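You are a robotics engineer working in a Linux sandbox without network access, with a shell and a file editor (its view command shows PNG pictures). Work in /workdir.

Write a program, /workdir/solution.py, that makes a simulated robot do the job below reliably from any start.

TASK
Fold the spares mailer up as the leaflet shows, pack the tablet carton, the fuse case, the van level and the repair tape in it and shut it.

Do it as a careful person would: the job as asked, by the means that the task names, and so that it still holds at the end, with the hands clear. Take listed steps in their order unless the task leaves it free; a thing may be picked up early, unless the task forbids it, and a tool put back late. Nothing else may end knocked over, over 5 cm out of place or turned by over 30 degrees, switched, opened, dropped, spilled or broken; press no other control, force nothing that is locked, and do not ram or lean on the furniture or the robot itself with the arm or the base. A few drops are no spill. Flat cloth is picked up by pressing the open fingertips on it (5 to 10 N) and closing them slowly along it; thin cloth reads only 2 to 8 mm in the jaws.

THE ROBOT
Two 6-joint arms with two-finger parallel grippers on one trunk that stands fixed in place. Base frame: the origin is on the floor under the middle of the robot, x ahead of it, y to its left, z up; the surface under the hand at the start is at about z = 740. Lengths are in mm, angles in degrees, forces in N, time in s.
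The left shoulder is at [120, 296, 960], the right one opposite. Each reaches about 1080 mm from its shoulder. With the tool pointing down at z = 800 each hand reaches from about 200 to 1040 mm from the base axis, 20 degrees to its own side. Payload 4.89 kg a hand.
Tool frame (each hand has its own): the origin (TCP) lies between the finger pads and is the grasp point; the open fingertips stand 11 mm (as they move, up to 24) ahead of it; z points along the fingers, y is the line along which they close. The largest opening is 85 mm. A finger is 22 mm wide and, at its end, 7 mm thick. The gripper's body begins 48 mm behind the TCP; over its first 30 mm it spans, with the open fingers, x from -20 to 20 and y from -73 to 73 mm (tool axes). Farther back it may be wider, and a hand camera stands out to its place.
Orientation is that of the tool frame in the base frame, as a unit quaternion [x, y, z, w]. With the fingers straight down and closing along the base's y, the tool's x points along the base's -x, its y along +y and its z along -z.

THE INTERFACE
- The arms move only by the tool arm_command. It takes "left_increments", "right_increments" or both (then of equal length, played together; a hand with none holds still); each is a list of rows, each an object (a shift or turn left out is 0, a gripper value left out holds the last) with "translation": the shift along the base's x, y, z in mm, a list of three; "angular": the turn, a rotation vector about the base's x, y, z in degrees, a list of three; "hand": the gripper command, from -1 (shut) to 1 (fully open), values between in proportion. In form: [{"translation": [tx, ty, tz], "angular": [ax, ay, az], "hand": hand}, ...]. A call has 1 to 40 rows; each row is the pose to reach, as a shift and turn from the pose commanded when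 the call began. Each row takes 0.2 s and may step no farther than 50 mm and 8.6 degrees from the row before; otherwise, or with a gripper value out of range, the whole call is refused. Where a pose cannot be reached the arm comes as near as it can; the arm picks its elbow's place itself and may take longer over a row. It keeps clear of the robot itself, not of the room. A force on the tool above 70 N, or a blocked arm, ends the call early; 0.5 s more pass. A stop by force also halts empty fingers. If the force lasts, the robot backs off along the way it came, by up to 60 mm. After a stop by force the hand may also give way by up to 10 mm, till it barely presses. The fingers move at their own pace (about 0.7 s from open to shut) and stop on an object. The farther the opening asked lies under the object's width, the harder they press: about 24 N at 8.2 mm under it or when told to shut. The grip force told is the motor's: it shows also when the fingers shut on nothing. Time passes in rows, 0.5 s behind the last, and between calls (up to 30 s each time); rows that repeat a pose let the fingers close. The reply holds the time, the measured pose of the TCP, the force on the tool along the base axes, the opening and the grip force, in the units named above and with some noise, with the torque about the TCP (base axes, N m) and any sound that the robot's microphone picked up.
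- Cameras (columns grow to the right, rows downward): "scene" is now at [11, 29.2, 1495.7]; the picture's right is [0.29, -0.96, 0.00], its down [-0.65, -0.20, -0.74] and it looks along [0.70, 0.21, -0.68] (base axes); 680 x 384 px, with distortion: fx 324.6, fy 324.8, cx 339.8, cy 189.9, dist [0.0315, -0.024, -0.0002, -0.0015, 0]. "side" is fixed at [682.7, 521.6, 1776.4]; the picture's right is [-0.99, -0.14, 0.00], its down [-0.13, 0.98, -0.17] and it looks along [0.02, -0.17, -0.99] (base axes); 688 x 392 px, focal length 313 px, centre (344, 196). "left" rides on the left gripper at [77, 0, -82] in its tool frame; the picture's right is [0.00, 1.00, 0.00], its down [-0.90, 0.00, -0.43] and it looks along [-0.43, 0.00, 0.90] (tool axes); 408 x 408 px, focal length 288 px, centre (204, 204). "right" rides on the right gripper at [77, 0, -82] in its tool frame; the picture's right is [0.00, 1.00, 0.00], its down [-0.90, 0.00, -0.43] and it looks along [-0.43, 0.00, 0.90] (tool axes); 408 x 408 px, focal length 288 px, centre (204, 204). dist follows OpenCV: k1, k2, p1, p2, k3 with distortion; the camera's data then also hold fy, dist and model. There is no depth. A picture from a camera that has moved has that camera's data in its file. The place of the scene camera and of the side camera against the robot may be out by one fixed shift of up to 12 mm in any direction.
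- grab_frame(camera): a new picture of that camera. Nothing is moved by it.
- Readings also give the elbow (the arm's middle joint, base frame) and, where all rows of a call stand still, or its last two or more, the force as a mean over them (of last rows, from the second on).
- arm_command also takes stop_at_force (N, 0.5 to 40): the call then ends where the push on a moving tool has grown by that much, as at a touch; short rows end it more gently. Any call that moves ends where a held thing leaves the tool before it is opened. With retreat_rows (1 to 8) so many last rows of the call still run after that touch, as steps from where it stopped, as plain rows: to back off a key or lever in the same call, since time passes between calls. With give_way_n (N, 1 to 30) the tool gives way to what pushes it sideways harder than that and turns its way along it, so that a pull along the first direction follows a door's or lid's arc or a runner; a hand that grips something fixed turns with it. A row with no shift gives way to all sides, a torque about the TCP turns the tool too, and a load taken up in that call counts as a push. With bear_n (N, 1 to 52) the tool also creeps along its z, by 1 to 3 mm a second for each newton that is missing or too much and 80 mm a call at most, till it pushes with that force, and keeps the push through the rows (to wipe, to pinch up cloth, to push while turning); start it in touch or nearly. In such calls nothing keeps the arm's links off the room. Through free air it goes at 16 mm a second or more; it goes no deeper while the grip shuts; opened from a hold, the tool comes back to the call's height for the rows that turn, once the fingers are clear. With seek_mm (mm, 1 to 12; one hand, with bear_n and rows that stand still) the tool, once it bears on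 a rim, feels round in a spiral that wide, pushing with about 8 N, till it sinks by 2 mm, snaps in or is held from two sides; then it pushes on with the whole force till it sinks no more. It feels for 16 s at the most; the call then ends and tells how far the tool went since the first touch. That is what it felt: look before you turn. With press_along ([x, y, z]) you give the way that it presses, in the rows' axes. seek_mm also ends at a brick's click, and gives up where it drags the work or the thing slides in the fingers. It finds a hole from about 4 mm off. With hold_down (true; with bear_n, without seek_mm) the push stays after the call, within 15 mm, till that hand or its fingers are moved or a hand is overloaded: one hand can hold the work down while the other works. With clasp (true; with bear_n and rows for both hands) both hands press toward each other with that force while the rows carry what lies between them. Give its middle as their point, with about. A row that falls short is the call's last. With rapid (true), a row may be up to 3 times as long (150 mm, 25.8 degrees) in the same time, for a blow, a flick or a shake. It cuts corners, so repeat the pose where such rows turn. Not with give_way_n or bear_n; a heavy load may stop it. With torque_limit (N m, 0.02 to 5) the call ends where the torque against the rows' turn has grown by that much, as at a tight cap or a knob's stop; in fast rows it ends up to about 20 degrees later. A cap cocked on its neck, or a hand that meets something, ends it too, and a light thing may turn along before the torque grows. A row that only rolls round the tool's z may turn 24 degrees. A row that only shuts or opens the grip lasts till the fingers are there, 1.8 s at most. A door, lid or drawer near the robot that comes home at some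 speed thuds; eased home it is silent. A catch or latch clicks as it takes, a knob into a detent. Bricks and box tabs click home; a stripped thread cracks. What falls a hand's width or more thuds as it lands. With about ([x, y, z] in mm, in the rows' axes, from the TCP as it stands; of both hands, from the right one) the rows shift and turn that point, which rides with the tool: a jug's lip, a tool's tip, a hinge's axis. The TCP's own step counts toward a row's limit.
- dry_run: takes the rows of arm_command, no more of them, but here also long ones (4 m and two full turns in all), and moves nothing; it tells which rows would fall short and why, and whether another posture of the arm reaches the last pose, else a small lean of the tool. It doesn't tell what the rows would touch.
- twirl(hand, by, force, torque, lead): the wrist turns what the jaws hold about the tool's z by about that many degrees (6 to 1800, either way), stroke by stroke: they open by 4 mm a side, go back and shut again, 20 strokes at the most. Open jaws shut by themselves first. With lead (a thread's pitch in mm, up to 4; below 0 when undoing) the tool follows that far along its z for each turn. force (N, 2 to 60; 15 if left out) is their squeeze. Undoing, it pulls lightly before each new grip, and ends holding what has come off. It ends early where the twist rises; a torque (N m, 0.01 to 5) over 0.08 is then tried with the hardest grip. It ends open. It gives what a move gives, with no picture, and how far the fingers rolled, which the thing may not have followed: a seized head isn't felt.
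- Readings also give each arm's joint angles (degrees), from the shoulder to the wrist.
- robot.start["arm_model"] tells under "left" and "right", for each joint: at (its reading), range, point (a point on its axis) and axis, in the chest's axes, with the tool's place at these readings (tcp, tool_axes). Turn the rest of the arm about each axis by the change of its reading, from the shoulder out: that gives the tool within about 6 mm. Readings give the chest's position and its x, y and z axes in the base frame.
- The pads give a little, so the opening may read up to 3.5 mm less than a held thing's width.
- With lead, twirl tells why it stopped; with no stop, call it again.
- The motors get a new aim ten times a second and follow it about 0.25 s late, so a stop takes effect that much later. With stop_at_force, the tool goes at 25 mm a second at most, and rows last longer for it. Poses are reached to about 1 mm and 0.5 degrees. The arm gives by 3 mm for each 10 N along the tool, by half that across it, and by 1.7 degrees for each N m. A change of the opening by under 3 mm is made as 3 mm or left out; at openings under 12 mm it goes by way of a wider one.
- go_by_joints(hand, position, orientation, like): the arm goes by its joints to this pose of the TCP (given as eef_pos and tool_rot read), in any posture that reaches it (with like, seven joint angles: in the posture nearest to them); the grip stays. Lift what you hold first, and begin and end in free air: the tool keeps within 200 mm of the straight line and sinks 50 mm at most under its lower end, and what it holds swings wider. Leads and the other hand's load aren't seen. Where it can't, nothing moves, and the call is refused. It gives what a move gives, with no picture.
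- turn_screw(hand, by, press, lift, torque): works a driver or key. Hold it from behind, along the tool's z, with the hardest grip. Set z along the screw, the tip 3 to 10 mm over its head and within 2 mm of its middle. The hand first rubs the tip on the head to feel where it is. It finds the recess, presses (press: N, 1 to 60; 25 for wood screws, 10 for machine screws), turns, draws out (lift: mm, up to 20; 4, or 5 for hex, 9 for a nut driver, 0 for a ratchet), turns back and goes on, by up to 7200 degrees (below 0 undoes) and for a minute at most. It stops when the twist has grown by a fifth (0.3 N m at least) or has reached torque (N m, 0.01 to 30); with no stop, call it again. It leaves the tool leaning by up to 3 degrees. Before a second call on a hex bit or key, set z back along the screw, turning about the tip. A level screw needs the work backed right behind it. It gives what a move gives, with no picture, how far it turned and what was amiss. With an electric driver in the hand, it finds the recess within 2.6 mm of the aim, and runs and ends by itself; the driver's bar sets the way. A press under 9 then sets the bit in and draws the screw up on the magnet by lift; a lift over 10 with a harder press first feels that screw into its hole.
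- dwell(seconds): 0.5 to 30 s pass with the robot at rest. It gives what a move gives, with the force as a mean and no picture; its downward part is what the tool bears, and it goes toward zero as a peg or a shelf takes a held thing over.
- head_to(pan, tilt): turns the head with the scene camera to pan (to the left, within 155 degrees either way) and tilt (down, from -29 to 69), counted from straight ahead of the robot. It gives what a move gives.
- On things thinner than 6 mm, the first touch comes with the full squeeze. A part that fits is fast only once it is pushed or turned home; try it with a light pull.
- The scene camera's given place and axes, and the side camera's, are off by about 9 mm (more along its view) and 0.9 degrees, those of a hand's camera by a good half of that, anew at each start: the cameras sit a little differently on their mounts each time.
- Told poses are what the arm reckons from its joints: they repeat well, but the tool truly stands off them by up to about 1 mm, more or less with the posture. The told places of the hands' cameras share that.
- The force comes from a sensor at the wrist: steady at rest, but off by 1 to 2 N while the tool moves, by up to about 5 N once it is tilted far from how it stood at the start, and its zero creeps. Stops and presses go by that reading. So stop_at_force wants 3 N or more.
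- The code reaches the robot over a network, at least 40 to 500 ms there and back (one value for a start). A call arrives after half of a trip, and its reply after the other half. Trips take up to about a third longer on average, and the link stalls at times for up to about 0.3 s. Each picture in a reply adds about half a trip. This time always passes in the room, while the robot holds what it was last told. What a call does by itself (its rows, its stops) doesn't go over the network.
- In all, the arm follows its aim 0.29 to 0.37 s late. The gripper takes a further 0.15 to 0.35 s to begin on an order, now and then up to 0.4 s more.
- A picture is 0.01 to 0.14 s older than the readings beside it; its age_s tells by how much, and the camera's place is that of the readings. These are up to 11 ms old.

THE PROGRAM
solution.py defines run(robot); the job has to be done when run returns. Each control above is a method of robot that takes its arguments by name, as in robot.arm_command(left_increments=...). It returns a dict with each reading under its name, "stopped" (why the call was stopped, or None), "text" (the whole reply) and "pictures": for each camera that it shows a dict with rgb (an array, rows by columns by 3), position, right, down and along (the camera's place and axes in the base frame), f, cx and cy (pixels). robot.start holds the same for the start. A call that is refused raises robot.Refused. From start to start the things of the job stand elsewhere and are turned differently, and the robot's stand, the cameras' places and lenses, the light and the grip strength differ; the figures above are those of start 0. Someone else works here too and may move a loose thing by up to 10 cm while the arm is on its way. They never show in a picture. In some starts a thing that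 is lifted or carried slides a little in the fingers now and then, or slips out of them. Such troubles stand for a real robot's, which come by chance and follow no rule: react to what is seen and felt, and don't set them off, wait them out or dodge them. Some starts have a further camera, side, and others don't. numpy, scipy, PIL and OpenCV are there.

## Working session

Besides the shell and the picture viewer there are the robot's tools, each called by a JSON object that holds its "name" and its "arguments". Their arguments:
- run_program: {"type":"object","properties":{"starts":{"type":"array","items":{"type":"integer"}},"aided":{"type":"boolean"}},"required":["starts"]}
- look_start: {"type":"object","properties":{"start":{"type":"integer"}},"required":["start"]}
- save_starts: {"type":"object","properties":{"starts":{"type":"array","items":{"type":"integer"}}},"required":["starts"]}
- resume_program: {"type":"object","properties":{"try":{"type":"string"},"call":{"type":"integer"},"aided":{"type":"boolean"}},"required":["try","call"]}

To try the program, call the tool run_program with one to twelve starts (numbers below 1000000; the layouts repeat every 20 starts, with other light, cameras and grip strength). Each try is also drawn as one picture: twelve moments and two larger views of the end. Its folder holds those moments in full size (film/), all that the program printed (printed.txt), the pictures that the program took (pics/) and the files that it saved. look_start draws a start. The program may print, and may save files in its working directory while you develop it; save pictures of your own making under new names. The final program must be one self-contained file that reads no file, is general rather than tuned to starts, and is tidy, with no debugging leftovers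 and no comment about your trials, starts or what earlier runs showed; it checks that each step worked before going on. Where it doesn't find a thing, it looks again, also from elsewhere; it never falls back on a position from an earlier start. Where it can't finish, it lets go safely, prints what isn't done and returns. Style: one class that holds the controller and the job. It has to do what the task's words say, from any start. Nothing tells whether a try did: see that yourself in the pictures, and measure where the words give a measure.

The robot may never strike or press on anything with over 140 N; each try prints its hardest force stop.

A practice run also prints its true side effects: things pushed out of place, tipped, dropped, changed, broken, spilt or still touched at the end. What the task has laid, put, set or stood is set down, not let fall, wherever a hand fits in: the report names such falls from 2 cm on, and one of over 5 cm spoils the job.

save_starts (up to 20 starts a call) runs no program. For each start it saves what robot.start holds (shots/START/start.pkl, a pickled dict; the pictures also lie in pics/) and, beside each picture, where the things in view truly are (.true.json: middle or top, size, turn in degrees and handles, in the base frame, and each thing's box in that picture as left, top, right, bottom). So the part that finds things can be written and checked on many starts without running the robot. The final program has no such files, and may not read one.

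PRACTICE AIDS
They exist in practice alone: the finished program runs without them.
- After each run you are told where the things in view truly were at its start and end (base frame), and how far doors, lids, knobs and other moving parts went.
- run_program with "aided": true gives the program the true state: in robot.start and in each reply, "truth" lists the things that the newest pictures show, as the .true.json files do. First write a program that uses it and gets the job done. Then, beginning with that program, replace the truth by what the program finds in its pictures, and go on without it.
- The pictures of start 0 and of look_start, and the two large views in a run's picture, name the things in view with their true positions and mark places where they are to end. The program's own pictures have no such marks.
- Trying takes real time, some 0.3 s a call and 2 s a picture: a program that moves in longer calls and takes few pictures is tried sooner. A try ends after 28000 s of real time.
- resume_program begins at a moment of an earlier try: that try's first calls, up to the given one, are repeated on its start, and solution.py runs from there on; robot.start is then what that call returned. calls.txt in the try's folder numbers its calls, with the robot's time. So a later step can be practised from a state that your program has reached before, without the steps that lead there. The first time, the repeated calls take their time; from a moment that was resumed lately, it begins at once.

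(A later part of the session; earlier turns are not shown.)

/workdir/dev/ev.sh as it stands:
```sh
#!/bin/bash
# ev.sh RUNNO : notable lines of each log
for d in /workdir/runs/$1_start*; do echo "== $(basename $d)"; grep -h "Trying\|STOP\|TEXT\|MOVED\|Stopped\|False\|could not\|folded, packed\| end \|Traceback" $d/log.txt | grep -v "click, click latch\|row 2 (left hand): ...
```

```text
truly, at the start (base frame, mm): spares mailer middle [715.0, 395.0, 741.0], turned -129.0 degrees; tablet carton middle [1043.0, 483.0, 749.0], turned 106.0 degrees; spares mailer inside top [719.0, 393.0, 743.0], turned -129.0 degrees; fuse case middle [1078.0, 326.0, 749.0], turned 37.0 degrees; van level middle [488.0, 84.0, 748.0], turned 152.0 degrees; repair tape middle [719.0, 77.0, 749.0], turned 112.0 degrees; spares mailer front wall middle [649.0, 449.0, 741.0], turned to 0.0 degrees (shut 90.0, open 0.0); spares mailer right front ear middle [575.0, 355.0, 741.0], turned to -0.0 degrees (shut 90.0, open 0.0); spares mailer left front ear middle [725.0, 541.0, 741.0], turned to -0.0 degrees (shut 90.0, open 0.0); spares mailer right outer wall middle [635.0, 296.0, 741.0], turned to -0.0 degrees (shut 90.0, open 0.0); spares mailer right wall top middle [615.0, 271.0, 741.0], turned to 0.0 degrees (shut 90.0, open 0.0); spares mailer right inner wall middle [595.0, 246.0, 741.0], turned to 0.0 degrees (shut 90.0, open 0.0); spares mailer left outer wall middle [795.0, 494.0, 741.0], turned to -0.0 degrees (shut 90.0, open 0.0); spares mailer left wall top middle [816.0, 520.0, 741.0], turned to 0.0 degrees (shut 90.0, open 0.0); spares mailer back wall middle [782.0, 341.0, 741.0], turned to -0.0 degrees (shut 90.0, open 0.0); spares mailer right back ear middle [706.0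, 249.0, 741.0], turned to 0.0 degrees (shut 90.0, open 0.0)
truly, at the end (base frame, mm): spares mailer middle [481.0, 63.0, 741.0], turned -90.0 degrees; tablet carton middle [486.0, 96.0, 752.0], turned 179.0 degrees; spares mailer inside top [485.0, 63.0, 743.0], turned -90.0 degrees; fuse case middle [489.0, 31.0, 752.0], turned 0.0 degrees; van level middle [490.0, 97.0, 770.0], turned 179.0 degrees; repair tape middle [489.0, 32.0, 770.0], turned 74.0 degrees; spares mailer right wall top middle [480.0, -32.0, 800.0], turned to 80.6 degrees (shut 90.0, open 0.0); spares mailer right front ear middle [448.0, -32.0, 770.0], turned to 89.5 degrees (shut 90.0, open 0.0); spares mailer right outer wall middle [480.0, -35.0, 771.0], turned to 89.6 degrees (shut 90.0, open 0.0); spares mailer right inner wall middle [480.0, -28.0, 772.0], turned to 98.6 degrees (shut 90.0, open 0.0); spares mailer right lid wing middle [481.0, -23.0, 776.0], turned to 92.9 degrees (shut 90.0, open 0.0); spares mailer right back ear middle [511.0, -32.0, 769.0], turned to 89.5 degrees (shut 90.0, open 0.0)
truly, parts that move: spares mailer front wall turns from 90 (shut) to 0 (open) degrees: 0 at the start, 0 to 139.8 on the way, 89.2 at the end; spares mailer right front ear turns from 90 (shut) to 0 (open) degrees: -0 at the start, -7 to 164 on the way, 89.5 at the end; spares mailer left front ear turns from 90 (shut) to 0 (open) degrees: -0 at the start, -7 to 164.3 on the way, 89.5 at the end; spares mailer right outer wall turns from 90 (shut) to 0 (open) degrees: -0 at the start, -0 to 90.3 on the way, 89.6 at the end; spares mailer right wall top turns from 90 (shut) to 0 (open) degrees: 0 at the start, 0 to 90.8 on the way, 80.6 at the end; spares mailer right inner wall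 turns from 90 (shut) to 0 (open) degrees: 0 at the start, 0 to 109.1 on the way, 98.6 at the end; spares mailer left outer wall turns from 90 (shut) to 0 (open) degrees: -0 at the start, -0 to 89.9 on the way, 89.6 at the end; spares mailer left wall top turns from 90 (shut) to 0 (open) degrees: 0 at the start, 0 to 98.5 on the way, 83.4 at the end

start 154: the program ran to its end; ended at 896 s after 421 calls; force stops 0; side effects: none; picture: runs/044_start154/film.png
truly, at the start (base frame, mm): spares mailer middle [834.0, 398.0, 741.0], turned 124.0 degrees; tablet carton middle [951.0, 622.0, 749.0], turned -82.0 degrees; spares mailer inside top [831.0, 396.0, 743.0], turned 124.0 degrees; fuse case middle [1099.0, 469.0, 749.0], turned 57.0 degrees; van level middle [649.0, 77.0, 748.0], turned -46.0 degrees; repair tape middle [755.0, 73.0, 749.0], turned -153.0 degrees; spares mailer tuck flap middle [628.0, 258.0, 741.0], turned to -0.0 degrees (shut 90.0, open 0.0); spares mailer left lid wing middle [754.0, 213.0, 741.0], turned to 0.0 degrees (shut 90.0, open 0.0); spares mailer right lid wing middle [632.0, 392.0, 741.0], turned to 0.0 degrees (shut 90.0, open 0.0); spares mailer right back ear middle [697.0, 450.0, 741.0], turned to 0.0 degrees (shut 90.0, open 0.0); spares mailer lid middle [694.0, 303.0, 741.0], turned to -0.0 degrees (shut 90.0, open 0.0)
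truly, at the end (base frame, mm): spares mailer middle [501.0, 78.0, 741.0], turned -91.0 degrees; tablet carton middle [507.0, 110.0, 752.0], turned 180.0 degrees; spares mailer inside top [505.0, 78.0, 743.0], turned -91.0 degrees; fuse case middle [510.0, 46.0, 752.0], turned 179.0 degrees; van level middle [510.0, 110.0, 770.0], turned -1.0 degrees; repair tape middle [508.0, 45.0, 770.0], turned 170.0 degrees; spares mailer right wall top middle [500.0, -18.0, 800.0], turned to 82.4 degrees (shut 90.0, open 0.0); spares mailer right front ear middle [468.0, -17.0, 770.0], turned to 89.5 degrees (shut 90.0, open 0.0); spares mailer right outer wall middle [500.0, -21.0, 771.0], turned to 89.6 degrees (shut 90.0, open 0.0); spares mailer right inner wall middle [500.0, -14.0, 772.0], turned to 96.9 degrees (shut 90.0, open 0.0); spares mailer right lid wing middle [500.0, -9.0, 776.0], turned to 91.6 degrees (shut 90.0, open 0.0); spares mailer right back ear middle [531.0, -18.0, 769.0], turned to 89.5 degrees (shut 90.0, open 0.0)
truly, parts that move: spares mailer tuck flap turns from 90 (shut) to 0 (open) degrees: -0 at the start, -0 to 111.4 on the way, 88.3 at the end; spares mailer left lid wing turns from 90 (shut) to 0 (open) degrees: 0 at the start, 0 to 157 on the way, 91.6 at the end; spares mailer right lid wing turns from 90 (shut) to 0 (open) degrees: 0 at the start, -0.4 to 157 on the way, 91.6 at the end; spares mailer right back ear turns from 90 (shut) to 0 (open) degrees: 0 at the start, 0 to 162.6 on the way, 89.5 at the end; spares mailer lid turns from 90 (shut) to 0 (open) degrees: -0 at the start, -0.5 to 91.2 on the way, 91.2 at the end; spares mailer right inner wall turns from 90 (shut) to 0 (open) degrees: -0 at the start, -0 to 110.2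 on the way, 96.9 at the end; spares mailer right wall top turns from 90 (shut) to 0 (open) degrees: -0 at the start, -0 to 91.5 on the way, 82.4 at the end; spares mailer left back ear turns from 90 (shut) to 0 (open) degrees: 0 at the start, -0.1 to 161.8 on the way, 89.5 at the end

start 159: the program ran to its end; ended at 869 s after 403 calls; force stops 0; side effects: none; picture: runs/044_start159/film.png
truly, at the start (base frame, mm): spares mailer middle [714.0, 356.0, 741.0], turned -106.0 degrees; tablet carton middle [1063.0, 534.0, 749.0], turned -140.0 degrees; spares mailer inside top [718.0, 355.0, 743.0], turned -106.0 degrees; fuse case middle [1020.0, 415.0, 749.0], turned -99.0 degrees; van level middle [682.0, 41.0, 748.0], turned -113.0 degrees; repair tape middle [790.0, 48.0, 749.0], turned -45.0 degrees; spares mailer left front ear middle [666.0, 494.0, 741.0], turned to -0.0 degrees (shut 90.0, open 0.0); spares mailer front wall middle [632.0, 379.0, 741.0], turned to 0.0 degrees (shut 90.0, open 0.0); spares mailer left outer wall middle [749.0, 478.0, 741.0], turned to -0.0 degrees (shut 90.0, open 0.0); spares mailer left wall top middle [758.0, 510.0, 741.0], turned to 0.0 degrees (shut 90.0, open 0.0); spares mailer left inner wall middle [766.0, 540.0, 741.0], turned to 0.0 degrees (shut 90.0, open 0.0); spares mailer right inner wall middle [662.0, 171.0, 741.0], turned to 0.0 degrees (shut 90.0, open 0.0); spares mailer right wall top middle [670.0, 202.0, 741.0], turned to 0.0 degrees (shut 90.0, open 0.0); spares mailer left back ear middle [828.0, 448.0, 741.0], turned to 0.0 degrees (shut 90.0, open 0.0); spares mailer right front ear middle [600.0, 263.0, 741.0], turned to -0.0 degrees (shut 90.0, open 0.0); spares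 mailer right outer wall middle [679.0, 233.0, 741.0], turned to -0.0 degrees (shut 90.0, open 0.0)
truly, at the end (base frame, mm): spares mailer middle [485.0, 62.0, 741.0], turned -91.0 degrees; tablet carton middle [490.0, 94.0, 752.0], turned 179.0 degrees; spares mailer inside top [489.0, 62.0, 743.0], turned -91.0 degrees; fuse case middle [492.0, 31.0, 752.0], turned 180.0 degrees; van level middle [493.0, 95.0, 770.0], turned 179.0 degrees; repair tape middle [492.0, 30.0, 770.0], turned -75.0 degrees; spares mailer right wall top middle [484.0, -33.0, 800.0], turned to 81.0 degrees (shut 90.0, open 0.0); spares mailer right front ear middle [452.0, -33.0, 770.0], turned to 89.5 degrees (shut 90.0, open 0.0); spares mailer right outer wall middle [484.0, -37.0, 771.0], turned to 89.6 degrees (shut 90.0, open 0.0); spares mailer right inner wall middle [484.0, -30.0, 772.0], turned to 98.2 degrees (shut 90.0, open 0.0); spares mailer right lid wing middle [484.0, -24.0, 776.0], turned to 92.4 degrees (shut 90.0, open 0.0); spares mailer right back ear middle [515.0, -34.0, 769.0], turned to 89.5 degrees (shut 90.0, open 0.0)
truly, parts that move: spares mailer left front ear turns from 90 (shut) to 0 (open) degrees: -0 at the start, -6.7 to 163 on the way, 89.5 at the end; spares mailer front wall turns from 90 (shut) to 0 (open) degrees: 0 at the start, 0 to 139.4 on the way, 89.2 at the end; spares mailer left outer wall turns from 90 (shut) to 0 (open) degrees: -0 at the start, -0 to 89.9 on the way, 89.6 at the end; spares mailer left wall top turns from 90 (shut) to 0 (open) degrees: 0 at the start, 0 to 98.2 on the way, 83.1 at the end; spares mailer left inner wall turns from 90 (shut) to 0 (open) degrees: 0 at the start, 0 to 108.4 on the way, 96.1 at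 the end; spares mailer right inner wall turns from 90 (shut) to 0 (open) degrees: 0 at the start, 0 to 110.6 on the way, 98.2 at the end; spares mailer right wall top turns from 90 (shut) to 0 (open) degrees: 0 at the start, 0 to 91.2 on the way, 81 at the end; spares mailer left back ear turns from 90 (shut) to 0 (open) degrees: 0 at the start, 0 to 158.7 on the way, 89.5 at the end
```

```bash
cd /workdir; bash dev/ev.sh 044 | grep -v "shut_lid/shut\|crease_wing/fold_wing\|click, click"
```

```text
== 044_start142
   MOVED 126 tablet carton [-51.   3.   0.]
   STOP 174 stopped in row 9 (right hand): the held thing left the tool raise_back_wall/fold_right_side
   STOP 178 stopped in row 6 (right hand): the force on the tool passed its limit at 85 N (the readings are from after the raise_back_wall/fold_right_side
Trying again: stopped in row 6 (right hand): the force on the tool passed its limit at 85 N (the readings are from after the stop).
The mailer is folded, packed and shut.
419 t909 end off [ 1.4 -1.3] -0.4 tilt 0   | L [ 0. -0.  0.] 85.0 R [-2. -0. -0.] 85.0
== 044_start143
167 t323 sight tc False [ 0.2 -0. ] 0
174 t332 sight tc False [0.2 0.1] 0
The mailer is folded, packed and shut.
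426 t827 end off [0.4 0.3] -1.0 tilt 0   | L [ 1. -0. -1.] 85.3 R [-1.  1.  0.] 85.3
== 044_start144
The mailer is folded, packed and shut.
413 t858 end off [-0.  -2.1] 0.2 tilt 0   | L [ 1. -1. -0.] 84.8 R [1. 1. 0.] 85.2
== 044_start146
   MOVED 61 van level [ 33. -11.   0.]
   MOVED 62 van level [ 31. -10.   0.]
   MOVED 152 tablet carton [-45.  20.   0.]
The mailer is folded, packed and shut.
428 t925 end off [ 0.3 -0.2] -0.4 tilt 0   | L [-1. -0.  0.] 85.1 R [-0. -0.  0.] 85.1
== 044_start147
Trying again: the lid will not stay shut.
Trying again: the lid will not stay shut.
Trying again: the lid will not stay shut.
Stopped: the lid will not stay shut.  Not done: shutting it.
451 t1060 end off [0.4 1.9] 0.6 tilt 0 tuck=53 rw=95  | L [ 0. -0.  0.] 85.2 R [ 0.  1. -1.] 84.8
== 044_start149
   STOP 201 stopped in row 3 (right hand): the held thing left the tool steps/latch_side_wall
The mailer is folded, packed and shut.
405 t902 end off [2.3 0.9] -0.2 tilt 0 rw=93  | L [ 0.  0. -0.] 85.2 R [-0.  1.  1.] 84.8
== 044_start150
   MOVED 160 tablet carton [-22.  -1.   0.]
   STOP 216 stopped in row 3 (right hand): the held thing left the tool steps/latch_side_wall
The mailer is folded, packed and shut.
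422 t866 end off [ 1.1 -0.1] -1.3 tilt 0 rw=96  | L [-1.  0.  0.] 85.3 R [ 1. -0. -1.] 85.3
== 044_start151
   STOP 81 stopped in row 11 (right hand): the held thing left the tool haul/set_aside
Trying again: the repair tape slipped out.
   STOP 162 stopped in row 13 (left hand): the held thing left the tool haul/set_aside
Trying again: the fuse case slipped out.
168 t326 sight fc False [237.2 289. ] -18
171 t329 sight fc False [237.2 289. ] -18
   MOVED 178 fuse case [41. 35.  0.]
   MOVED 179 fuse case [33. 28.  0.]
The mailer is folded, packed and shut.
438 t859 end off [-1.1  1.2] -1.0 tilt 0   | L [-0. -0.  0.] 85.2 R [1. 0. 0.] 85.2
== 044_start152
   MOVED 266 fuse case [-46.  19.   0.]
   MOVED 267 fuse case [-36.  16.   0.]
269 t580 sight fc False [ 81.7 -35.5] 0
The mailer is folded, packed and shut.
416 t895 end off [-0.3  0.4] -0.9 tilt 0 rw=96  | L [-0. -1.  0.] 85.2 R [-0. -0.  0.] 85.2
== 044_start153
The mailer is folded, packed and shut.
398 t865 end off [2.  0.6] -0.3 tilt 0 rw=93  | L [ 0. -0.  0.] 84.7 R [0. 0. 0.] 85.1
== 044_start154
The mailer is folded, packed and shut.
421 t896 end off [-0.9 -0.9] -1.1 tilt 0   | L [-1.  0.  0.] 84.7 R [-0. -0.  0.] 85.1
== 044_start159
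   STOP 218 stopped in row 3 (left hand): the held thing left the tool steps/latch_side_wall
The mailer is folded, packed and shut.
403 t868 end off [1.7 1. ] -1.1 tilt 0   | L [0. 0. 0.] 84.8 R [0. 0. 0.] 85.2
```

```bash
cd /workdir; ls; ls src; wc -l src/*.py; cat src/f_shut.py
```

```text
dev
pics
runs
shots
solution.py
src
start0
sum.py
a_head.py
b_motion.py
c_see.py
d_items.py
dev.py
e_fold.py
f_shut.py
mk.sh
  350 src/a_head.py
  144 src/b_motion.py
  330 src/c_see.py
  247 src/d_items.py
   85 src/dev.py
  317 src/e_fold.py
  148 src/f_shut.py
 1621 total
    # ------------------------------------------------------------------ shutting

    def fold_tuck_flap(self):
        """The left hand holds the lid by its edge while the right one sweeps the tuck flap past square."""
        def on_lid(back, pace=FAST):
            return drawn_back(self.tip((-77, LID_PLANE, 106), (cosd(25), 0, -sind(25)), UP, 60.0, pace), back)

        def on_flap(angle, pace=SLOW):
            y, z = 40 * vec(-sind(angle), cosd(angle)) + 1.5 * vec(cosd(angle), sind(angle))
            y += np.interp(angle, (0, 50, 75, 105), (12, 7, 7, -7))
            return self.tip((-35, LID_PLANE + y, 169.2 + z), -UP, (1, 0, 0), pace=pace)

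        self.locate(-1)
        self.go("left", self.leaning(-1, (-200, 0, 210), 45, 60.0), on_lid(100), on_lid(100), on_lid(0, BRISK))
        self.pinch("left", "lid")
        self.locate(1)
        for deepest in (108, 116, 124):
            start = on_flap(-20, BRISK)
            self.go("right", self.leaning(1, (60, -20, 270), 0, x=(1, -1, 0)), *[shifted(start, UP * 55, pace=FAST)] * 3,
                    start, *map(on_flap, np.linspace(-20, deepest, 15)))
            self.wait(4)
            self.go("right", on_flap(85), on_flap(60), shifted(on_flap(60), UP * 70, pace=BRISK), self.leaning(1, (60, -20, 270), 0, x=(1, -1, 0)))
            self.check_pinch("left", "lid")
            self.angles["tuck"] = 56.0
            self.locate(1, self.top_view(1))
            self.angles["tuck"] = self.crease_angle("tuck", 0, 90)
            if self.angles["tuck"] > 44:
                self.let_go(-1)
                return
        raise RuntimeError("the tuck flap will not stay bent")

    def crease_wing(self, side, deepest):
        """Folds a wing of the upright lid forward with one finger, and then squeezes it toward the lid."""
        flat = vec(side, 0, 0)
        z, x = unit(-flat - UP), unit(UP - flat)

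        def at(angle, pace):
            clear = 1.5 + max(13.5 * cosd(angle) - 7 * sind(angle), 6.3 * cosd(angle), 0)
            ahead, out = 30 * sind(angle) - clear * cosd(angle), 30 * cosd(angle) + clear * sind(angle)
            gap = max(ahead + np.interp(angle, (110, 145), (17, 1.5)), 14 if angle < 90 else 0)
            return self.open_tips(vec(side * (87 + out), LID_PLANE - ahead + gap / 2, 106) - x * 11, z, x, gap, pace)

        start = at(-30, BRISK)
        self.go(HAND[side], self.leaning(side, (side * 200, 30, 190), 45, x=x), *[drawn_back(start, 70, pace=FAST)] * 3,
                start, *[at(angle, SLOW) for angle in np.linspace(-30, deepest, 20)])
        self.wait(4)
        back = [at(angle, BRISK) for angle in np.arange(deepest - 18, deepest / 2, -18)]
        self.go(HAND[side], *back, drawn_back(back[-1], 60, pace=BRISK), self.lookout(side))

    def fold_wing(self, side):
        """The other hand holds the front wall while this one creases a wing of the lid till it stays square."""
        wing = HAND[side] + " wing"
        self.pinch_front_wall(-side, 30.0, 5, 31)
        self.go(HAND[-side], shifted(self.aim[HAND[-side]], -UP * 4, pace=SLOW))
        self.locate(side)
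        for deepest in (160, 164, 168):
            self.crease_wing(side, deepest)
            self.angles[wing] = 90.0
            self.locate(side, self.top_view(side))
            if self.crease_angle(wing, 0, 120) >= 80:
                self.let_go(-side)
                return
        raise RuntimeError(f"the {wing} will not stay in")

    def lid_pose(self, elevation, lean, gap, pace=SLOW):
        """The right hand with one finger on the lid, near its edge, and the other before the tuck flap."""
        outward, normal = vec(0, -cosd(elevation), sind(elevation)), vec(0, sind(elevation), cosd(elevation))
        touch = vec(0, 59, 59.8) + 84 * outward + 1.5 * normal
        middle = touch - gap / 2 * vec(0, cosd(lean), sind(lean))
        return self.open_tips(middle, (0, sind(lean), -cosd(lean)), (1, 0, 0), gap, pace)

    def measure_lid(self, view):
        """Measures the lid's angle, beginning with whichever fits best of a few, from upright to shut."""
        self.locate(1, view, [{"lid": lid, "tuck": tuck} for lid, tuck in ((0, 58), (28, 62), (54, 66), (72, 88), (90, 88))])
        # The rim of the open tray looks much like a shut lid, but the contents show.
        if self.angles["lid"] > 60 and any(map(self.lies_in_mailer, ITEMS)):
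            self.angles.update(lid=0, tuck=58)
        self.angles["lid"] = self.crease_angle("lid", max(0, self.angles["lid"] - 16), min(94, self.angles["lid"] + 16))

    def shut_lid(self):
        """Brings the lid down with the tuck flap held in, so that it passes behind the front wall."""
        self.park("left")
        if self.angles["lid"]:
            self.measure_lid(self.lookout(1))
        else:
            self.locate(1)
        start, self.angles["lid"] = 90 - self.angles["lid"], 90.0
        self.go("right", self.leaning(1, (120, 40, 260), 20, x=(1, 0, 0)))
        if start > 25:
            wide = shifted(self.lid_pose(start + 2, 60 - start, 66.0, BRISK), self.along(0, 10 * sind(start), 10 * cosd(start) - 3))
            self.go("right", *[drawn_back(wide, 70, pace=FAST)] * 3, wide, wide,
                    *[self.lid_pose(e, 62 - e, 34.0) for e in np.linspace(start, 22, 17)],
                    *[self.lid_pose(21, lean, gap) for lean, gap in ((30, 40.0), (20, 50.0), (10, 60.0), (0, 66.0))])
        else:
            self.go("right", *[self.lid_pose(start + 15, 0, 66.0, FAST)] * 2)
        self.go("right", *[self.lid_pose(e, 0, 66.0, 5.0) for e in (14, 8, 3)])
        self.go("right", shifted(self.aim["right"], -UP * 12, pace=3.0), stop_at_force=15)
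        self.wait(3)
        self.go("right", shifted(self.aim["right"], UP * 30, pace=SLOW), self.lookout(1))
        self.wait(3)
        for view in (self.lookout, self.top_view):
            self.measure_lid(view(1))
            if self.angles["lid"] < 86:
                raise RuntimeError("the lid will not stay shut")

    def shut(self):
        self.insist(self.fold_tuck_flap)
        for side in (-1, 1):
            self.insist(self.fold_wing, side, tries=2)
        self.insist(self.shut_lid)

    # ------------------------------------------------------------------ the job

    def free_hands(self):
        for hand in SIDE:
            with suppress(RuntimeError):
                self.back_off(hand)

    def insist(self, step, *arguments, tries=4):
        """Runs a step; after a mishap both hands let go and the step begins anew."""
        for _ in range(tries - 1):
            try:
                return step(*arguments)
            except RuntimeError as mishap:
                print(f"Trying again: {mishap}.")
                self.free_hands()
        return step(*arguments)

    def run(self):
        stages = [("finding the things", self.survey), ("folding the mailer", self.fold),
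                  ("packing it", self.pack), ("shutting it", self.shut)]
        try:
            while stages:
                stages[0][1]()
                del stages[0]
            print("The mailer is folded, packed and shut.")
        except (RuntimeError, self.robot.Refused) as mishap:
            print(f"Stopped: {mishap}.  Not done: {', '.join(name for name, _ in stages)}.")
        try:
            self.free_hands()
            for hand in SIDE:
                self.park(hand)
        except (RuntimeError, self.robot.Refused) as mishap:
            print(f"The hands could not be drawn back all the way: {mishap}.")


def run(robot):
    MailerJob(robot).run()
```

```bash
cd /workdir; cat runs/044_start147/log.txt | cut -c1-220 | tail -150; ls runs/044_start147 runs/044_start147/pics | head -80
```

```text
35 t61 sight rt True [-0.7 -0.8] 21
38 t66 sight vl True [-0.4  0.3] 0
41 t72 sight fc True [0.1 0.1] 0
44 t76 sight tc True [ 0.5 -0.2] 0
50 t89 track l True 0.36 moved 24 off [-1.3 -0.5] 0.0 tilt 0 
table [238.4  34.3 740. ] 45.5 854.0 edge shift -20 now 126 work [520.   0. 740.] mounts {'right': array([-1. , -1.9, -4.4, -0. , -0.4, -0.4]), 'left': array([ 2.4,  2.3,  7.7,  0. ,  0.2, -0.1])}
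53 t93 track l True 0.36 moved 0 off [-1.1 -0.6] 0.0 tilt 0 
56 t98 sight fc True [ 0.1 -0.1] 0
60 t104 sight fc True [-0.6 -0.5] 0
63 t111 pick['fuse case', 'left']   | L [-0.  0.  0.] 43.9 R [-0.  0. -0.] 85.2
67 t123 set_down['fuse case', 'left', 20]   | L [ 0. -0.  0.] 64.0 R [-0. -0. -0.] 85.2
71 t134 sight vl True [-0.7  0.7] 0
76 t146 sight vl True [ 0.2 -0.6] 0
79 t153 pick['van level', 'right']   | L [ 0. -0.  0.] 85.2 R [-0.  0. -0.] 43.9
83 t164 set_down['van level', 'right', 20]   | L [-0. -0.  0.] 85.2 R [-0. -0. -0.] 64.0
87 t173 sight rt True [-0.3 -0.7] -24
92 t186 sight rt True [ 0.3 -0. ] 66
95 t192 pick['repair tape', 'right']   | L [ 0. -0.  1.] 85.2 R [ 0. -0. -1.] 50.1
99 t202 set_down['repair tape', 'right', 20]   | L [ 0. -0.  0.] 85.2 R [ 0. -0. -0.] 70.9
100 t206 slide[]   | L [-0. -0.  1.] 85.2 R [ 0. -0. -0.] 70.9
103 t210 track l True 0.36 moved 0 off [-1.4 -0.5] 0.0 tilt 0 
108 t226 slide[]   | L [-0.  1. -0.] 0.0 R [ 0.  0. -0.] 70.9
111 t231 track l True 0.34 moved 6 off [-1.3 -2.1] 0.3 tilt 0 
116 t243 slide[]   | L [-0.  1.  0.] 0.0 R [-0. -0. -0.] 70.9
119 t247 track l True 0.32 moved 2 off [-1.9 -1.7] 0.6 tilt 0 
122 t258 pinch['left', 'front wall']   | L [1. 1. 1.] 2.9 R [ 0. -0. -0.] 70.9
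127 t289 wait[16] off [-1.  1.] 0.0 tilt 1 lfe=-6 rfe=-6  | L [ 0. -0.  1.] 3.2 R [ 0. -0. -0.] 70.9
129 t294 fetch_blank[] off [-2.  0.] 0.0 tilt 1   | L [ 0. -0. -1.] 2.9 R [ 0. -1. -0.] 70.9
132 t299 track r True 0.19 moved 1 off [-1.1  0. ] -0.2 tilt 1 
135 t311 wait[4] off [-0.1  0. ] -0.2 tilt 1 rfe=163  | L [-1.  0.  0.] 2.9 R [-0. -0. -0.] 0.0
139 t318 track r True 0.19 moved 0 off [-0.4 -0.3] -0.3 tilt 1 rfe=96
      crease right front ear 80.0 true 95.6
146 t335 sight tc True [ 0.5 -0.4] -1
150 t342 sight tc True [-0.3 -0.3] 0
153 t349 pick['tablet carton', 'left']   | L [ 0.  1. -1.] 45.6 R [ 0. -0. -0.] 85.2
157 t360 set_down['tablet carton', 'left', 20]   | L [ 0.  1. -0.] 65.7 R [ 0. -1. -0.] 85.2
161 t368 track r True 0.30 moved 1 off [-0.5  1. ] -0.5 tilt 0 rfe=96 front=83
163 t376 pinch['right', 'front wall']   | L [ 0. -0.  0.] 65.7 R [-1.  0. -0.] 2.9
166 t381 track l True 0.23 moved 5 off [1.8 2.2] 1.2 tilt 0 rfe=96
169 t394 wait[4] off [1.8 2.2] 1.2 tilt 0 lfe=163 rfe=96  | L [ 2.  1. -2.] 0.0 R [-2. -0.  0.] 3.2
173 t401 track l True 0.24 moved 2 off [-0.1  2.2] 0.8 tilt 0 rfe=96 lfe=96
      crease left front ear 98.0 true 95.8
176 t412 pinch['left', 'back wall']   | L [ 2.  1. -2.] 2.9 R [-1.  0. -1.] 2.9
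184 t430 track r True 0.24 moved 2 off [-0.9  0.7] -0.4 tilt 0 front=83
187 t443 wait[4] off [-1.9  0.7] -0.4 tilt 0 rbe=158 rfe=95  | L [ 2.  2. -1.] 3.2 R [-2. -0. -1.] 0.0
191 t450 track r True 0.22 moved 0 off [-1.6 -0.1] -0.2 tilt 0 front=83
      crease right back ear 94.0 true None
   TEXT 199 heard: click, click steps/latch_side_wall
200 t478 latch_side_wall[1] off [-0.6  0.9] -0.2 tilt 0 rwt=82 riw=98 row=90  | L [1. 0. 2.] 3.2 R [ 0. -1. -1.] 0.0
206 t493 track r True 0.27 moved 0 off [-0.3  0.6] -0.0 tilt 0 
208 t499 pinch['right', 'right wall']   | L [ 0. -0. -1.] 84.8 R [ 0.  0. -1.] 9.6
211 t501 track l True 0.22 moved 1 off [0.8 0.3] -0.2 tilt 0 
214 t514 wait[4] off [0.8 0.3] -0.2 tilt 0 lbe=159  | L [-0.  2. -1.] 0.0 R [ 1. -1. -1.] 9.6
218 t522 track l True 0.21 moved 0 off [ 0.8 -0.6] -0.1 tilt 0 
      crease left back ear 96.0 true None
   TEXT 225 heard: click, click steps/latch_side_wall
226 t545 latch_side_wall[-1] off [-0.2 -0.6] -0.1 tilt 1 low=90 liw=98 lwt=82  | L [ 0. -3. -1.] 9.2 R [-0.  3.  2.] 9.6
236 t563 track l True 0.29 moved 1 off [0.3 0.7] 0.3 tilt 0 
239 t569 sight tc True [ 0.9 -1. ] 0
243 t574 sight tc True [ 0.1 -1. ] 0
246 t581 pick['tablet carton', 'left']   | L [ 0.  1. -1.] 45.2 R [ 0. -0. -0.] 85.2
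250 t586 hold tc seen [0. 0.] true [ 0.   0.2 -0.7]  | L [-0.  1.  0.] 45.2 R [ 0. -0. -0.] 85.2 22.4
254 t598 set_down['tablet carton', 'left', 7]   | L [ 0.  0. -0.] 52.4 R [ 0.  0. -0.] 85.2
257 t602 track l True 0.32 moved 3 off [ 0.2 -2. ] -0.2 tilt 0 
257 t602 in tc True [-31.8   4.1  12. ]
261 t611 track r True 0.32 moved 3 off [0.4 1.3] 0.1 tilt 0 
264 t617 sight fc True [-0.2 -0.1] 1
268 t623 sight fc True [-1.  -0.7] 0
271 t630 pick['fuse case', 'right']   | L [-0.  0. -0.] 85.2 R [ 0. -1. -1.] 43.9
275 t635 hold fc seen [0. 0.] true [ 0.7  0.2 -0. ]  | L [0. 0. 0.] 85.2 R [ 0. -0. -1.] 43.9 22.4
279 t647 set_down['fuse case', 'right', 7]   | L [-0.  0.  0.] 85.2 R [-0. -0. -1.] 51.2
282 t651 track r True 0.28 moved 1 off [0.2 0.7] -0.6 tilt 0 
282 t651 in fc True [32.3  6.4 12. ]
285 t655 track r True 0.31 moved 1 off [0.  1.6] 0.2 tilt 0 
288 t661 sight vl True [-0.6 -0.5] -1
292 t666 sight vl True [-1.9 -1. ] 0
295 t673 pick['van level', 'right']   | L [0. 0. 0.] 85.2 R [ 0. -0. -1.] 43.9
299 t679 hold vl seen [0. 0.] true [ 2.2  0.9 -0. ]  | L [0. 0. 0.] 85.2 R [ 0. -0. -1.] 43.9 18.4
303 t690 set_down['van level', 'right', 7]   | L [0. 0. 0.] 85.2 R [ 1. -0. -1.] 51.2
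306 t694 track r True 0.29 moved 1 off [0.5 1. ] -0.5 tilt 0 
306 t694 in vl True [-32.4   9.3  30. ]
309 t698 track r True 0.29 moved 0 off [0.4 1.2] 0.2 tilt 0 
312 t704 sight rt True [-0.2 -0.3] 49
316 t709 sight rt True [-0.3 -0. ] 49
319 t716 pick['repair tape', 'right']   | L [-0.  0. -0.] 85.2 R [-0. -0. -1.] 50.1
323 t722 hold rt seen [0. 0.] true [0.  0.3 0.2]  | L [-0. -0.  0.] 85.2 R [ 0. -0. -1.] 50.1 5.8
327 t733 set_down['repair tape', 'right', 7]   | L [-0. -0.  0.] 85.2 R [ 0. -0. -1.] 57.6
330 t737 track r True 0.29 moved 0 off [0.3 0.7] -0.7 tilt 0 
330 t737 in rt True [30.3  6.4 30. ]
333 t744 track l True 0.27 moved 1 off [-0.  -0.3] 0.3 tilt 0 
335 t752 pinch['left', 'lid']   | L [ 1.  1. -2.] 2.9 R [ 0. -0. -1.] 85.2
338 t756 track r True 0.30 moved 1 off [-0.   0.6] 0.6 tilt 0 
341 t769 wait[4] off [-0.   0.6] -0.4 tilt 0 tuck=103  | L [ 1.  1. -2.] 3.2 R [ 1. -0.  3.] 0.0
345 t777 track r True 0.30 moved 0 off [0.1 0.9] -0.7 tilt 0 tuck=60
      crease tuck 58.0 true 59.5
351 t790 track r True 0.29 moved 0 off [0.1 1.2] -0.3 tilt 0 
353 t797 pinch['right', 'front wall']   | L [ 1.  0. -0.] 85.2 R [ 0. -0. -0.] 2.9
357 t801 track l True 0.20 moved 0 off [ 0.4 -1.4] -0.2 tilt 0 
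360 t816 wait[4] off [ 0.3 -0.4] -0.2 tilt 0 lw=157  | L [ 0.  2. -0.] 14.0 R [ 0. -1.  8.] 3.2
364 t825 track l True 0.19 moved 1 off [0.4 0.5] 1.2 tilt 0 
      crease left wing 92.0 true None
370 t837 track l True 0.29 moved 1 off [-0.7 -0.1] 0.4 tilt 0 
372 t845 pinch['left', 'front wall']   | L [0. 0. 1.] 2.9 R [-0.  1. -1.] 85.2
376 t848 track r True 0.19 moved 0 off [-0.8 -0. ] 0.7 tilt 0 
   STOP 377 stopped in row 39 (right hand): the held thing left the tool; the commanded pose is now the measured one crease_wing/fold_wing
380 t865 wait[4] off [-1.8 -0. ] 0.7 tilt 0 rw=160  | L [-1.  2.  1.] 3.2 R [-0. -2. -1.] 12.0
384 t874 track r True 0.22 moved 1 off [-0.1  0.8] -0.3 tilt 0 
      crease right wing 96.0 true None
391 t890 track r True 0.33 moved 1 off [0.4 0.5] 0.4 tilt 0 rw=95
398 t916 wait[3] off [1.4 0.6] 0.4 tilt 0 tuck=42 lid=87 rw=95  | L [0. 0. 0.] 85.2 R [ 6. -0. 14.] 70.9
401 t925 wait[3] off [ 3.4 -0.4] 0.4 tilt 0 tuck=51 rw=95 lid=53  | L [-0.  0. -0.] 85.2 R [-0.  0. -0.] 85.2
404 t928 track r True 0.11/0.13/0.30/0.22/0.16 moved 4 off [0.1 2.2] -0.0 tilt 0 tuck=51 rw=95
      crease lid 54.0 true 53.0
Trying again: the lid will not stay shut.
407 t933 track r True 0.11/0.11/0.32/0.22/0.17 moved 0 off [-0.2  2.2] 0.0 tilt 0 tuck=51 rw=95
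      crease lid 54.0 true 53.0
413 t957 wait[3] off [ 0.4 24.2] 0.0 tilt 15 tuck=45 lid=86 rw=95  | L [-0.  0.  1.] 85.2 R [ 2. -0.  4.] 69.9
416 t966 wait[3] off [ 5.2 38.3] 3.0 tilt 0 tuck=53 rw=95 lid=54  | L [0. 0. 0.] 85.2 R [-0.  0. -1.] 85.2
419 t968 track r True 0.18/0.21/0.38/0.25/0.27 moved 36 off [0.6 2.1] -0.2 tilt 0 tuck=53 rw=95
      crease lid 54.0 true 53.5
Trying again: the lid will not stay shut.
422 t976 track r True 0.10/0.13/0.30/0.21/0.16 moved 0 off [0.6 2.1] -0.3 tilt 0 tuck=53 rw=95
      crease lid 54.0 true 53.5
428 t1000 wait[3] off [ 0.5 24.1] 0.7 tilt 14 tuck=45 lid=87 rw=95  | L [ 0. -0.  1.] 85.2 R [1. 0. 4.] 70.9
431 t1008 wait[3] off [ 6.2 39.9] 1.7 tilt 0 tuck=53 rw=95 lid=54  | L [0. 0. 1.] 85.2 R [-0.  0. -1.] 85.2
434 t1011 track r True 0.17/0.20/0.35/0.23/0.24 moved 39 off [-0.1  1.5] -0.3 tilt 0 tuck=53 rw=95
      crease lid 54.0 true 53.6
Trying again: the lid will not stay shut.
437 t1018 track r True 0.11/0.13/0.30/0.21/0.16 moved 1 off [0.1 1.9] -0.2 tilt 0 tuck=53 rw=95
      crease lid 54.0 true 53.6
443 t1042 wait[3] off [-0.1 26. ] -0.2 tilt 15 tuck=46 lid=86 rw=95  | L [ 0. -0.  1.] 85.2 R [ 1. -0.  4.] 69.9
446 t1051 wait[3] off [ 5.  40.7] 3.8 tilt 0 tuck=53 rw=95 lid=54  | L [ 0. -0.  0.] 85.2 R [-0.  1. -0.] 84.8
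449 t1054 track r True 0.18/0.21/0.35/0.24/0.27 moved 39 off [0.4 1.9] 0.6 tilt 0 tuck=53 rw=95
      crease lid 54.0 true 53.6
Stopped: the lid will not stay shut.  Not done: shutting it.
451 t1060 end off [0.4 1.9] 0.6 tilt 0 tuck=53 rw=95  | L [ 0. -0.  0.] 85.2 R [ 0.  1. -1.] 84.8
runs/044_start147:
calls.txt
film
film.png
log.txt
pics
printed.txt
shots.json
solution.py
survey.pkl

runs/044_start147/pics:
000_left.json
000_left.png
000_right.json
000_right.png
000_scene.json
000_scene.png
000_side.json
000_side.png
005_scene.json
005_scene.png
007_scene.json
007_scene.png
010_right.json
010_right.png
014_right.json
014_right.png
018_right.json
018_right.png
021_right.json
021_right.png
027_left.json
027_left.png
030_left.json
030_left.png
034_left.json
034_left.png
038_left.json
038_left.png
044_left.json
044_left.png
047_left.json
047_left.png
051_left.json
051_left.png
055_left.json
055_left.png
059_scene.json
059_scene.png
063_left.json
063_left.png
066_left.json
066_left.png
070_left.json
070_left.png
075_left.json
075_left.png
090_left.json
090_left.png
096_right.json
096_right.png
110_left.json
110_left.png
116_right.json
116_right.png
129_left.json
129_left.png
138_left.json
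138_left.png
147_left.json
147_left.png
158_scene.json
158_scene.png
160_scene.json
160_scene.png
163_right.json
163_right.png
167_scene.json
167_scene.png
```

```bash
cd /workdir; for s in 142 143 144 146 149 150 151 152 153 154 159; do echo == $s; grep -A12 "crease right wing" runs/044_start$s/log.txt | cut -c1-200 | tail -n +2 | head -6; done; grep -n "" runs/044_start147/calls.txt | sed -n 388,404p | cut -c1-250
```

```text
== 142
401 t861 track r True 0.33 moved 1 off [ 1.5 -1.4] 0.4 tilt 0 
   STOP 403 stopped in row 22 (right hand): the held thing left the tool; the commanded pose is now the measured one shut_lid/shut
408 t887 wait[3] off [ 1.5 -0.4] 0.4 tilt 0 tuck=88 liw=96  | L [-0. -1.  0.] 85.0 R [ 2. -1. 10.] 67.1
411 t895 wait[3] off [ 1.5 -0.4] 0.4 tilt 0 tuck=88  | L [ 0. -1.  0.] 85.0 R [-1.  0. -0.] 85.0
414 t898 track r True 0.23/0.25/0.25/0.26/0.34 moved 0 off [ 1.5 -0.3] 0.2 tilt 0 
      crease lid 92.0 true 91.2
== 143
408 t785 track r True 0.31 moved 1 off [0.  0.5] 0.3 tilt 0 
415 t808 wait[3] off [ 0.  -0.5] -0.7 tilt 0 tuck=88  | L [ 2.  1. -1.] 85.3 R [ 0. -0.  9.] 67.1
418 t815 wait[3] off [ 0.  -0.5] -0.7 tilt 0 tuck=88  | L [ 2. -0. -1.] 85.3 R [-1.  0.  0.] 85.3
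421 t817 track r True 0.22/0.24/0.25/0.27/0.36 moved 1 off [0.2 0.4] -0.5 tilt 0 
      crease lid 92.0 true 91.2
424 t822 track r True 0.19/0.20/0.25/0.28/0.31 moved 0 off [0.4 0.3] -1.0 tilt 0 
== 144
395 t813 track r True 0.27 moved 0 off [-0.7  2.6] 0.2 tilt 0 lw=87
   STOP 397 stopped in row 25 (right hand): the held thing left the tool; the commanded pose is now the measured one shut_lid/shut
402 t837 wait[3] off [0.3 0.6] 0.2 tilt 0 tuck=88 lwt=86 liw=93  | L [ 0. -1. -0.] 84.8 R [ 2. -0.  8.] 68.0
405 t845 wait[3] off [0.3 0.6] 0.2 tilt 0 tuck=88  | L [-0. -1. -0.] 84.8 R [-0.  0. -1.] 85.2
408 t847 track r True 0.20/0.22/0.23/0.24/0.34 moved 2 off [-0.1  2.5] 0.2 tilt 0 
      crease lid 92.0 true 91.2
== 146
410 t878 track r True 0.26 moved 1 off [0.1 0.5] 0.2 tilt 0 rw=93
   STOP 412 stopped in row 19 (right hand): the held thing left the tool; the commanded pose is now the measured one shut_lid/shut
417 t903 wait[3] off [1.1 1.5] 0.2 tilt 0 tuck=88 rw=93  | L [-1.  0.  1.] 85.1 R [ 1. -1. 10.] 67.3
420 t911 wait[3] off [1.1 1.5] 0.2 tilt 0 rw=93 tuck=88  | L [-1.  0.  0.] 85.1 R [-1. -0.  1.] 85.1
423 t913 track r True 0.20/0.19/0.22/0.25/0.33 moved 1 off [-0.   1.8] -0.1 tilt 0 rw=93
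      crease lid 92.0 true 91.2
== 149
387 t854 track r True 0.23 moved 1 off [2.4 1.5] -0.3 tilt 0 rw=93 lw=93
394 t879 wait[3] off [1.4 1.5] 0.7 tilt 0 tuck=88 lw=93 rw=93 liw=96  | L [ 0.  0. -0.] 85.2 R [ 1. -1.  9.] 67.2
397 t887 wait[3] off [1.4 1.5] 0.7 tilt 0 rw=93 tuck=88  | L [ 0.  0. -1.] 85.2 R [0. 1. 0.] 84.8
400 t890 track r True 0.19/0.19/0.20/0.21/0.32 moved 1 off [1.9 2.5] 0.5 tilt 0 rw=93
      crease lid 92.0 true 91.2
403 t896 track r True 0.22/0.19/0.27/0.25/0.33 moved 2 off [2.3 0.9] -0.2 tilt 0 rw=93
== 150
404 t821 track r True 0.33 moved 1 off [1.5 0.1] 0.3 tilt 0 rw=96
411 t845 wait[3] off [1.4 1.1] -0.7 tilt 0 tuck=88 rw=96 liw=96  | L [-1.  1.  1.] 85.3 R [ 2. -2.  6.] 67.3
414 t853 wait[3] off [1.4 1.1] -0.7 tilt 0 rw=96 tuck=88  | L [-1.  0.  1.] 85.3 R [ 0. -1. -0.] 85.3
417 t855 track r True 0.23/0.26/0.26/0.29/0.37 moved 1 off [0.9 0.7] -0.5 tilt 0 rw=96
      crease lid 92.0 true 91.2
420 t860 track r True 0.21/0.23/0.27/0.27/0.37 moved 1 off [ 1.1 -0.1] -1.3 tilt 0 rw=96
== 151
420 t815 track r True 0.32 moved 0 off [-0.5  2.3] 0.5 tilt 0 
427 t838 wait[3] off [-0.5  1.3] -0.5 tilt 0 tuck=88  | L [0. 1. 0.] 85.2 R [ 2. -1.  9.] 67.3
430 t846 wait[3] off [-0.5  1.3] -0.5 tilt 0 tuck=88  | L [-0.  0.  1.] 85.2 R [ 0.  0. -0.] 85.2
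433 t848 track r True 0.22/0.25/0.25/0.27/0.37 moved 1 off [-0.8  2.3] -0.3 tilt 0 
      crease lid 92.0 true 91.2
436 t854 track r True 0.22/0.21/0.25/0.25/0.35 moved 1 off [-1.1  1.2] -1.0 tilt 0 
== 152
398 t848 track r True 0.30 moved 1 off [-0.5  0.9] -0.0 tilt 0 rw=96 tuck=59
405 t873 wait[3] off [-0.5  0.9] -0.0 tilt 0 tuck=88 rw=96  | L [ 0. -0.  0.] 85.2 R [ 2. -0. 10.] 68.8
408 t881 wait[3] off [-0.5  0.9] -0.0 tilt 0 rw=96 tuck=88  | L [ 0. -0.  0.] 85.2 R [-1.  1.  1.] 85.2
411 t884 track r True 0.23/0.24/0.25/0.26/0.35 moved 0 off [-0.4  0.7] -0.3 tilt 0 rw=96
      crease lid 92.0 true 91.2
414 t890 track r True 0.22/0.20/0.26/0.28/0.35 moved 0 off [-0.3  0.4] -0.9 tilt 0 rw=96
== 153
380 t818 track r True 0.34 moved 0 off [1.1 1.2] 0.4 tilt 0 rw=93
387 t843 wait[3] off [2.1 2.2] 0.4 tilt 0 tuck=88 rw=93 liw=96  | L [ 0. -0.  0.] 84.7 R [ 0. -1.  8.] 67.6
390 t851 wait[3] off [2.1 2.2] 0.4 tilt 0 rw=93 tuck=88  | L [ 0. -0.  0.] 84.7 R [ 1. -1.  0.] 85.1
393 t854 track r True 0.22/0.25/0.25/0.27/0.37 moved 2 off [1.3 0.8] 0.2 tilt 0 rw=93
      crease lid 92.0 true 91.2
396 t860 track r True 0.23/0.20/0.26/0.27/0.36 moved 1 off [2.  0.6] -0.3 tilt 0 rw=93
== 154
403 t849 track r True 0.34 moved 0 off [-0.9 -0.7] -0.4 tilt 0 
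   STOP 405 stopped in row 21 (right hand): the held thing left the tool; the commanded pose is now the measured one shut_lid/shut
410 t874 wait[3] off [-0.9 -0.7] -0.4 tilt 0 tuck=88 liw=96  | L [-1. -0. -0.] 84.7 R [ 2. -2. 10.] 66.9
413 t882 wait[3] off [-0.9 -0.7] -0.4 tilt 0 tuck=88  | L [-1. -0. -0.] 84.7 R [2. 1. 0.] 85.1
416 t884 track r True 0.22/0.25/0.25/0.26/0.36 moved 1 off [-1.2  0.1] -0.6 tilt 0 
      crease lid 92.0 true 91.2
== 159
385 t822 track r True 0.36 moved 0 off [1.9 0.4] 0.7 tilt 0 tuck=59
392 t846 wait[3] off [1.9 0.4] -0.3 tilt 0 tuck=88 liw=96  | L [0. 0. 0.] 84.8 R [ 1. -0.  8.] 67.2
395 t854 wait[3] off [1.9 0.4] -0.3 tilt 0 tuck=88  | L [1. 0. 0.] 84.8 R [ 1.  1. -1.] 85.2
398 t857 track r True 0.23/0.25/0.25/0.27/0.36 moved 1 off [1.4 1. ] -0.6 tilt 0 
      crease lid 92.0 true 91.2
401 t863 track r True 0.23/0.20/0.27/0.28/0.36 moved 0 off [1.7 1. ] -1.1 tilt 0 
388:388 886.5 s arm_command
389:389 889.0 s arm_command
390:390 890.1 s arm_command
391:391 890.5 s grab_frame
392:392 894.3 s arm_command
393:393 903.4 s arm_command
394:394 907.6 s arm_command
395:395 910.0 s arm_command
396:396 912.5 s arm_command
397:397 916.3 s dwell
398:398 916.7 s grab_frame
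399:399 921.0 s arm_command
400:400 924.8 s dwell
401:401 925.2 s grab_frame
402:402 926.6 s arm_command
403:403 927.8 s arm_command
404:404 928.1 s grab_frame
```

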